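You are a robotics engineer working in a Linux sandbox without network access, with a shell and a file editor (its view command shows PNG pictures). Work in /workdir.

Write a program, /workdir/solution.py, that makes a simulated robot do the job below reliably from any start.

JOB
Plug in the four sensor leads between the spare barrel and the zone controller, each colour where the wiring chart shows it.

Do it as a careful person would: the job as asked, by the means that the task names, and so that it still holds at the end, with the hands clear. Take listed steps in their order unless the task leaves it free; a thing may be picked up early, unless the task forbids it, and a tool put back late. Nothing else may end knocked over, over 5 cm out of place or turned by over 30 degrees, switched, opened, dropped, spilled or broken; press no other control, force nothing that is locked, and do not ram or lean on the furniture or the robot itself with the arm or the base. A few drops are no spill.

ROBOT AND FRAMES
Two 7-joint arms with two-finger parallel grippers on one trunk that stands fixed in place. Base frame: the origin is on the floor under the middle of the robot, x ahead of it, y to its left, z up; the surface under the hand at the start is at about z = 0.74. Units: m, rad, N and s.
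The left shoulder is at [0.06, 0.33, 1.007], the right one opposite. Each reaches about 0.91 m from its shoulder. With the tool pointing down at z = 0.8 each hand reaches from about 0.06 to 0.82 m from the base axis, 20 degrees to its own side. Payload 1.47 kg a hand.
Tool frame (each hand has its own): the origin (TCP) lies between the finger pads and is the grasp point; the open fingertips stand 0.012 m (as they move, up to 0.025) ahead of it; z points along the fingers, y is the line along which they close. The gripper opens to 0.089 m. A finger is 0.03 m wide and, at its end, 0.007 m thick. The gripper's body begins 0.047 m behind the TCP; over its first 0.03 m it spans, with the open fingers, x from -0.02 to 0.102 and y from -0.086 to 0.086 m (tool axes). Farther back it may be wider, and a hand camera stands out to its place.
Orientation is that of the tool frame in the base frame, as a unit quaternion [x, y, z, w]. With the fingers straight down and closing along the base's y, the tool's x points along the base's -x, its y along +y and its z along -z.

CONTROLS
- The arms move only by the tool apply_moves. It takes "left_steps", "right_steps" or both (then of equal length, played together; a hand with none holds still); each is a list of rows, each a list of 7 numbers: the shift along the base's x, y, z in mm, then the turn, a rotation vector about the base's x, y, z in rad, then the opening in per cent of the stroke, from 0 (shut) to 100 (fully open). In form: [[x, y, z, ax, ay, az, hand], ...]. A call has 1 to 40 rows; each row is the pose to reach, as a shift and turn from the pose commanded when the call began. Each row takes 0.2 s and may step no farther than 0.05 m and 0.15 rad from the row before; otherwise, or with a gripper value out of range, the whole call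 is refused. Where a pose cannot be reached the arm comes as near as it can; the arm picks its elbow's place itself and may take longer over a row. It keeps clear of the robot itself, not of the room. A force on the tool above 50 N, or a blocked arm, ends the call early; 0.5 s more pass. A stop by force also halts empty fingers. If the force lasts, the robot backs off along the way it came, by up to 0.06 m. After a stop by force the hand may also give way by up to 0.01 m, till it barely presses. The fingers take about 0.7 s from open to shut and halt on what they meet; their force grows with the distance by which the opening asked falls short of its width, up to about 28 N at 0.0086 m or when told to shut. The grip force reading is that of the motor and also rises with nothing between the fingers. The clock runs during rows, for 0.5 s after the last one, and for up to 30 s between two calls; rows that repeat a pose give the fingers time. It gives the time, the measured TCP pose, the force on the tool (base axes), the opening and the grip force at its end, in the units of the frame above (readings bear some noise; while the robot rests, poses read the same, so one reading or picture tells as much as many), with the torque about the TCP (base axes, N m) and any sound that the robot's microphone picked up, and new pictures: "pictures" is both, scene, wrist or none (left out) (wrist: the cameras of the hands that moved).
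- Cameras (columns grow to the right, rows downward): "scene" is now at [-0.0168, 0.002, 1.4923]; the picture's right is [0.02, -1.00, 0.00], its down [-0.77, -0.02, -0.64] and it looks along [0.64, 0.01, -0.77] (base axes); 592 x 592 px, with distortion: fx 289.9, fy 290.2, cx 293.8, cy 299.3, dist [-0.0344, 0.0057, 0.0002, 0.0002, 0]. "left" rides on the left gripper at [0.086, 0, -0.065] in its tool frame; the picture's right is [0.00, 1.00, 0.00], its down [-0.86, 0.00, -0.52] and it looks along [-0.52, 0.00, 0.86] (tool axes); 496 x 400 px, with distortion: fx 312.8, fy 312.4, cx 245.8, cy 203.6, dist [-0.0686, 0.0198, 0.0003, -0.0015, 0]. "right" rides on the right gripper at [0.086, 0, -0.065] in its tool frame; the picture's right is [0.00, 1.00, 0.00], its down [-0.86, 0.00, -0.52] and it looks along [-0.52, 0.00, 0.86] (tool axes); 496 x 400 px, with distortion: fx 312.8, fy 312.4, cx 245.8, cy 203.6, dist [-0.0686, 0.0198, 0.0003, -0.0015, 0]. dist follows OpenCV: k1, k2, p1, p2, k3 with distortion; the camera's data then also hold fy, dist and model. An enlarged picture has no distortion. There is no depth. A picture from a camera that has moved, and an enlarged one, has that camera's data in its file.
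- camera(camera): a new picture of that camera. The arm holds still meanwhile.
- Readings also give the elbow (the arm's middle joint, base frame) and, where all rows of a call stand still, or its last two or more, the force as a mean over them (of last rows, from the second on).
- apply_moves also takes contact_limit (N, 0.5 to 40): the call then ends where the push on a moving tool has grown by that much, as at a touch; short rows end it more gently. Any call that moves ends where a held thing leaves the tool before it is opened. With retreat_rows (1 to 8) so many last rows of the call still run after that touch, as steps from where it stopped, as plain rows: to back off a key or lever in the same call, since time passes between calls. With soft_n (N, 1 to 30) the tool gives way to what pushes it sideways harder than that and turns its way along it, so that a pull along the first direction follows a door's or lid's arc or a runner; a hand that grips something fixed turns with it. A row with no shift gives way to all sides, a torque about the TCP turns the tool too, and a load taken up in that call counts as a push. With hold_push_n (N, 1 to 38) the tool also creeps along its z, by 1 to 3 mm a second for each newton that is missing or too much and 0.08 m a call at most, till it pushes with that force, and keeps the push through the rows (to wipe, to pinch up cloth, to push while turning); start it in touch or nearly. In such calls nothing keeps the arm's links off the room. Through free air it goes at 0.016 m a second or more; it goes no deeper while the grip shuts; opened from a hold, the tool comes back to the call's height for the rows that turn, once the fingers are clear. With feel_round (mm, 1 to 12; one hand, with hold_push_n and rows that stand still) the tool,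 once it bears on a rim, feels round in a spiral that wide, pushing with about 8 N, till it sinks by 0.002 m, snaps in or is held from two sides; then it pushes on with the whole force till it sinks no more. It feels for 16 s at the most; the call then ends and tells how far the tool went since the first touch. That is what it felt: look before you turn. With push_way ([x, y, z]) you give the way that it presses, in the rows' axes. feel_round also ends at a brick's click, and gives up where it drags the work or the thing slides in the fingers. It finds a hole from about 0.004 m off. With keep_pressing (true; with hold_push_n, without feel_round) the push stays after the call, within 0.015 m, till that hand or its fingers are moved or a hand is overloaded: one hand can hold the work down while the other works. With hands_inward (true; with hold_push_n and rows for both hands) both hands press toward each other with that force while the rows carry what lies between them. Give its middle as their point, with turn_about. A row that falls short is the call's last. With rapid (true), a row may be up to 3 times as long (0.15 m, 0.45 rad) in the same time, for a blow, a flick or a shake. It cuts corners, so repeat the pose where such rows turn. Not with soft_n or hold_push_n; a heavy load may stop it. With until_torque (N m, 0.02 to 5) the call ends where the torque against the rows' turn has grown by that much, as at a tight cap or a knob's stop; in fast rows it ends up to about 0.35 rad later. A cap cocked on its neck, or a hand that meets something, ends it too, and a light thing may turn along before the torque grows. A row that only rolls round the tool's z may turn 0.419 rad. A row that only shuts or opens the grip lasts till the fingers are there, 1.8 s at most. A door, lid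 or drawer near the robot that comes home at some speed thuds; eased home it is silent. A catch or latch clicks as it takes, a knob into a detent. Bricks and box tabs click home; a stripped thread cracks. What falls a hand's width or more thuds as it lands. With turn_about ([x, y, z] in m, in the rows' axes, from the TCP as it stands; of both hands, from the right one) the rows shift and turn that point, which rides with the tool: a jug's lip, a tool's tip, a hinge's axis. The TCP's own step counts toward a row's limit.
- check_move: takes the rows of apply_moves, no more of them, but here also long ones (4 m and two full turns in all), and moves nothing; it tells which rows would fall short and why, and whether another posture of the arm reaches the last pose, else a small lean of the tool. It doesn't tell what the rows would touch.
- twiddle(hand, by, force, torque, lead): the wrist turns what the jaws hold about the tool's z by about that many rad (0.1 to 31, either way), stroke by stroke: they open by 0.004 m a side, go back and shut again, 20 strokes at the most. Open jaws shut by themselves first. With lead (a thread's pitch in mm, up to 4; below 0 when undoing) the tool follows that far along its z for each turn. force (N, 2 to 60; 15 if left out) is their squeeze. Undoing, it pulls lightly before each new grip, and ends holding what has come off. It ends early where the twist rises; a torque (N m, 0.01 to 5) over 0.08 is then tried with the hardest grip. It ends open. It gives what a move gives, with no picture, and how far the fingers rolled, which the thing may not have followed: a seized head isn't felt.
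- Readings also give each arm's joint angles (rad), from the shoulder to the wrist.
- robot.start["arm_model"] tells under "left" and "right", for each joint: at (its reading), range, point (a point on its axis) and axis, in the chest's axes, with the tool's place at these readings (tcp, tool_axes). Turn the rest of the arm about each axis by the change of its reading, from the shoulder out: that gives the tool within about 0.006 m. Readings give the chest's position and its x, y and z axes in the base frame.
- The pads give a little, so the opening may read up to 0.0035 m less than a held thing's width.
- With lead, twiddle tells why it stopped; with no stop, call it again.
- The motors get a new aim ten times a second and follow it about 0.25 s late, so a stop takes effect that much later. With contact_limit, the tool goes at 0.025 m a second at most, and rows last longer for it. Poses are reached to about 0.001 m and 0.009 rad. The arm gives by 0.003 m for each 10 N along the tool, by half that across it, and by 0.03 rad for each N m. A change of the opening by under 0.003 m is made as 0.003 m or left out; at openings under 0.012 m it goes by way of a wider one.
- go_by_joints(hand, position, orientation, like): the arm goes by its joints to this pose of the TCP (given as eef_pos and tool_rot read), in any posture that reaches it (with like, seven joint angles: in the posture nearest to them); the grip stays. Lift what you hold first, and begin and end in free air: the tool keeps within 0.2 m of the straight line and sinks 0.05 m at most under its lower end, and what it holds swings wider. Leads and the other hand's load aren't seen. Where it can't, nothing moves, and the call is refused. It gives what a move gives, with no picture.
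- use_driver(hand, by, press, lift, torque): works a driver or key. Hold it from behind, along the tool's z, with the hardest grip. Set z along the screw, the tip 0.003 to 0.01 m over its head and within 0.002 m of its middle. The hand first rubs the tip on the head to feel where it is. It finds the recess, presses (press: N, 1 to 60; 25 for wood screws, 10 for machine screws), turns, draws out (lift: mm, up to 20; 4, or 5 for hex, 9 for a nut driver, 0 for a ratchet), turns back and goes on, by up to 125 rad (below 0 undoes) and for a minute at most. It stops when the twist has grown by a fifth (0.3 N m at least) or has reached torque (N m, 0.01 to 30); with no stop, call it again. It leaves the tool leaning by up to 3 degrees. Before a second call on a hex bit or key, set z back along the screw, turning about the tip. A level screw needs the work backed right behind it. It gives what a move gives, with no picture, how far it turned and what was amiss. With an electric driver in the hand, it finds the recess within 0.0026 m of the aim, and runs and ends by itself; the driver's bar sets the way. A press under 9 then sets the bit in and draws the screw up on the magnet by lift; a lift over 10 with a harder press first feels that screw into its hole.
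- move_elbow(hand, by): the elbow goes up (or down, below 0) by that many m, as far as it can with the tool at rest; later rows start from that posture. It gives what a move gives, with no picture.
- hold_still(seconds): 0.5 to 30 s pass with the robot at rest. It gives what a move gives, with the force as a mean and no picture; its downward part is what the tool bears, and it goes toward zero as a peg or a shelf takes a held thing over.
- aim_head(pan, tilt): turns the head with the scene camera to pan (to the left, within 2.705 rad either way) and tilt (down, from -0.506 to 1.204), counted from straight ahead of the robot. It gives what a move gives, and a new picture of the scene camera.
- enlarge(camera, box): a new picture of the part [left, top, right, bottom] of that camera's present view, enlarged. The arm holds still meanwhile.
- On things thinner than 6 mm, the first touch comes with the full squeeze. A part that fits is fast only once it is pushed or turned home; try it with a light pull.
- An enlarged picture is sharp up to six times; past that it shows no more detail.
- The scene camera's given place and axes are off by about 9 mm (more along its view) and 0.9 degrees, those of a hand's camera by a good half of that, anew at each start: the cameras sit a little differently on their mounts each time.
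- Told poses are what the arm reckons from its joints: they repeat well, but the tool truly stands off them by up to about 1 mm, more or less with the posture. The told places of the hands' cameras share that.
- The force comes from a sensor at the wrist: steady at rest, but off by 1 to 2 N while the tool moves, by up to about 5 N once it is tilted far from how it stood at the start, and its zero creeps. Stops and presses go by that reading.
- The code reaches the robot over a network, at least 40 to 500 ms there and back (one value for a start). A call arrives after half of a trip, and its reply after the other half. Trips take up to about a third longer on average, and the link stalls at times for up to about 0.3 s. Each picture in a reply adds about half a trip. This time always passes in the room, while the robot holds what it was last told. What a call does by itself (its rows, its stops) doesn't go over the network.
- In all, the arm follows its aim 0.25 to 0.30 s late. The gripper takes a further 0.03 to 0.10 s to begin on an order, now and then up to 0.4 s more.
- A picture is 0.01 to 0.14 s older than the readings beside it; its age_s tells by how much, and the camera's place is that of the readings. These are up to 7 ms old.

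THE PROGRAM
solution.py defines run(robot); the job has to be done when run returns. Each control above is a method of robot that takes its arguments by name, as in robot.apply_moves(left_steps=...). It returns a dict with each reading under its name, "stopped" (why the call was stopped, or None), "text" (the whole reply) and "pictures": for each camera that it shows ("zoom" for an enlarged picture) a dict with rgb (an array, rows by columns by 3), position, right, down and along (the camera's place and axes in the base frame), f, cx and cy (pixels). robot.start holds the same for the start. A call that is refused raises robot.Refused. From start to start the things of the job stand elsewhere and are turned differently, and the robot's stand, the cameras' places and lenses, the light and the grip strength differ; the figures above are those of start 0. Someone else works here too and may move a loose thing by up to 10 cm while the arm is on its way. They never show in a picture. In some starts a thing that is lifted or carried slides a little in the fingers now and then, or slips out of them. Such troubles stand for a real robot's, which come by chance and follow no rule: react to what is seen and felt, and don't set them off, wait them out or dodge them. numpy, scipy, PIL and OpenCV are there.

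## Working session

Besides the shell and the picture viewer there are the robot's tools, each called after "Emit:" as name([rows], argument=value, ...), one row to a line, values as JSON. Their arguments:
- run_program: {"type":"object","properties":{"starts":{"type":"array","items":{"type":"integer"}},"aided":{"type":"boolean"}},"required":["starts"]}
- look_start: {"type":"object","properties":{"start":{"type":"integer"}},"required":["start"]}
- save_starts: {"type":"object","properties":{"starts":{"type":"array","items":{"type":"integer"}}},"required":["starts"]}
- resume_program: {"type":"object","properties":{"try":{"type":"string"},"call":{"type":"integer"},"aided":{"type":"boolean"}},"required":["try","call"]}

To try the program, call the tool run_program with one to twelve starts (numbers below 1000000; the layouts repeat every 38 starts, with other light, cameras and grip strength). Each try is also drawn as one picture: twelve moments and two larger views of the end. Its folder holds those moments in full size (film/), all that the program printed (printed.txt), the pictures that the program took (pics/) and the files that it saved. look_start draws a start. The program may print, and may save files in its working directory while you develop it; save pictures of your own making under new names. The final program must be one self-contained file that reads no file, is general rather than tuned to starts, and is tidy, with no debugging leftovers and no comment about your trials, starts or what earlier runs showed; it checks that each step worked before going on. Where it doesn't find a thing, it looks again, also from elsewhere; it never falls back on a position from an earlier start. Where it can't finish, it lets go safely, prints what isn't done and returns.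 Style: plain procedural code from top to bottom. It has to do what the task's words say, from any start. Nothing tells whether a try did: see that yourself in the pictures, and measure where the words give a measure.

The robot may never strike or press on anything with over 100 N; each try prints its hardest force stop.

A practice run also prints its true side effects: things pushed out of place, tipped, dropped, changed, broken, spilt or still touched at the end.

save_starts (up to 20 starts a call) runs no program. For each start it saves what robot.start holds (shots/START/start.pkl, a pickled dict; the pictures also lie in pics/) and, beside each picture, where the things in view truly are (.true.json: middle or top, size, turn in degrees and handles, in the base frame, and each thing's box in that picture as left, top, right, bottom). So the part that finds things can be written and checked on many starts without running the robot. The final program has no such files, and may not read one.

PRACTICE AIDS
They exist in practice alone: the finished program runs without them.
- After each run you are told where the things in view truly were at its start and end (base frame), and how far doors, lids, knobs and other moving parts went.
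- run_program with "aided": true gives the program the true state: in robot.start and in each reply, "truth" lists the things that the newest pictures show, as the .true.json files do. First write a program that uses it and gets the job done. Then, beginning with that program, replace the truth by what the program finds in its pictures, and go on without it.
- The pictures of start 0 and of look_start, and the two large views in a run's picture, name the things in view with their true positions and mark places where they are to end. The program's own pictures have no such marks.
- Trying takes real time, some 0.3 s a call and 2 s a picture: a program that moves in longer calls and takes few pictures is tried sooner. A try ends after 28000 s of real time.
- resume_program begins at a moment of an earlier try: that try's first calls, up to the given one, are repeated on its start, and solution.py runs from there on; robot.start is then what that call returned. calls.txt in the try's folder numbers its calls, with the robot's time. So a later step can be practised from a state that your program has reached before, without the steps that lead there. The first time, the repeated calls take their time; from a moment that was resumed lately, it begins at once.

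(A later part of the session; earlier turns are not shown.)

View /workdir/tmp/v051.png

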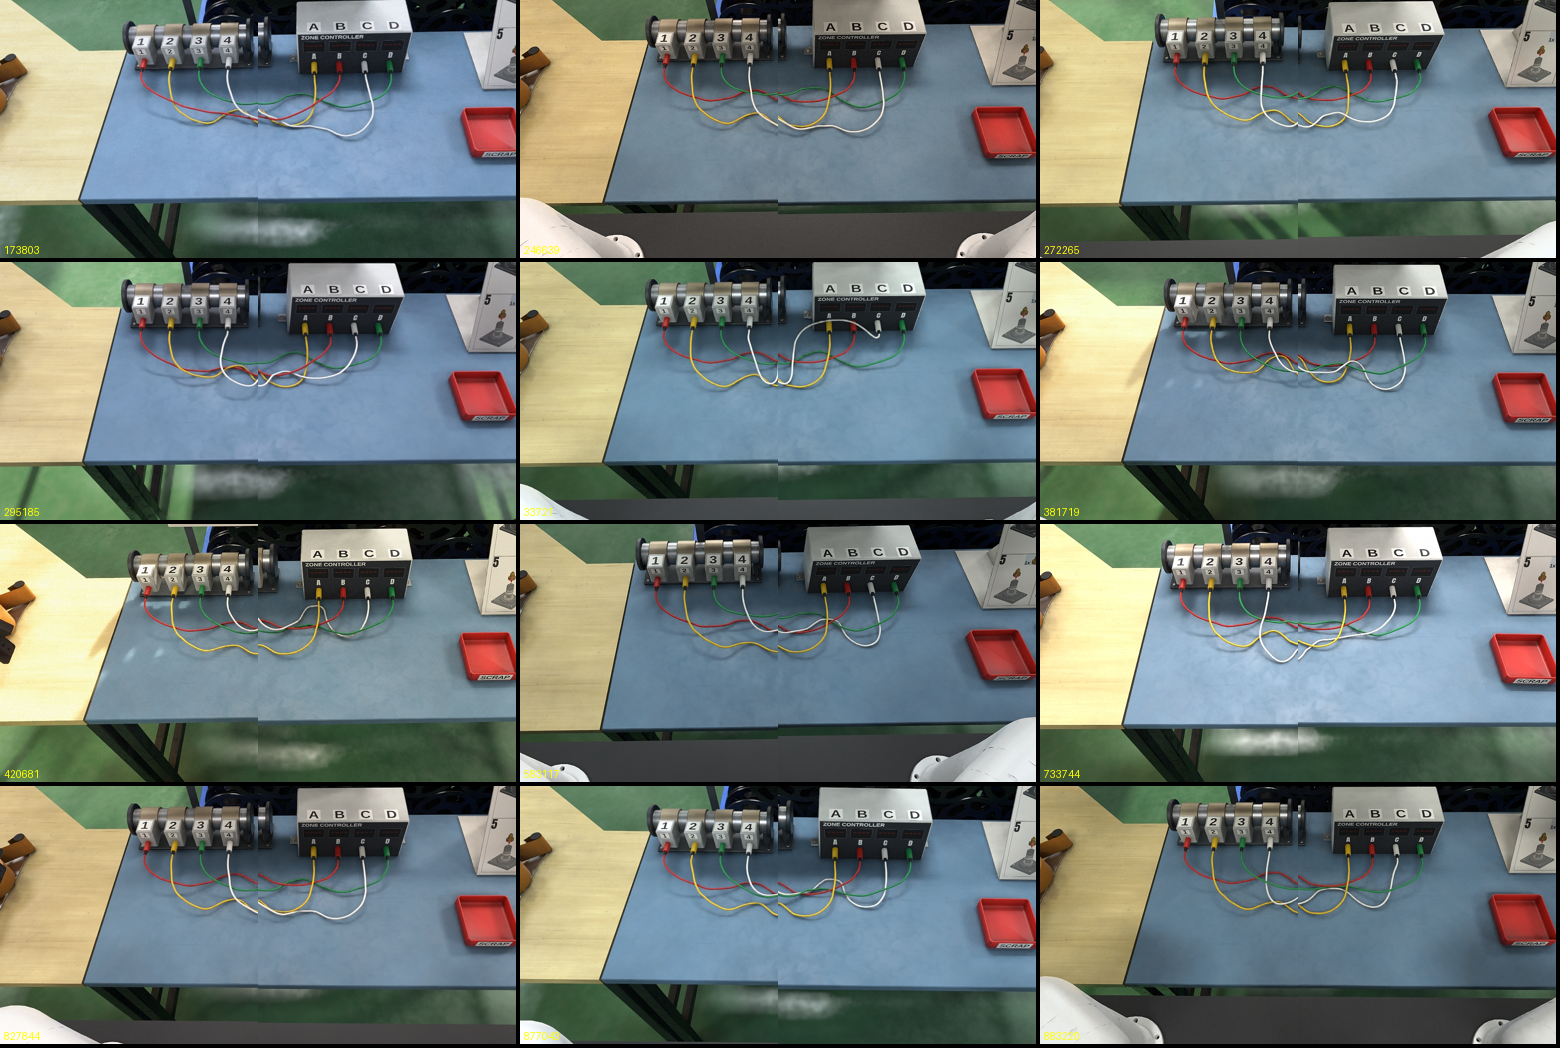

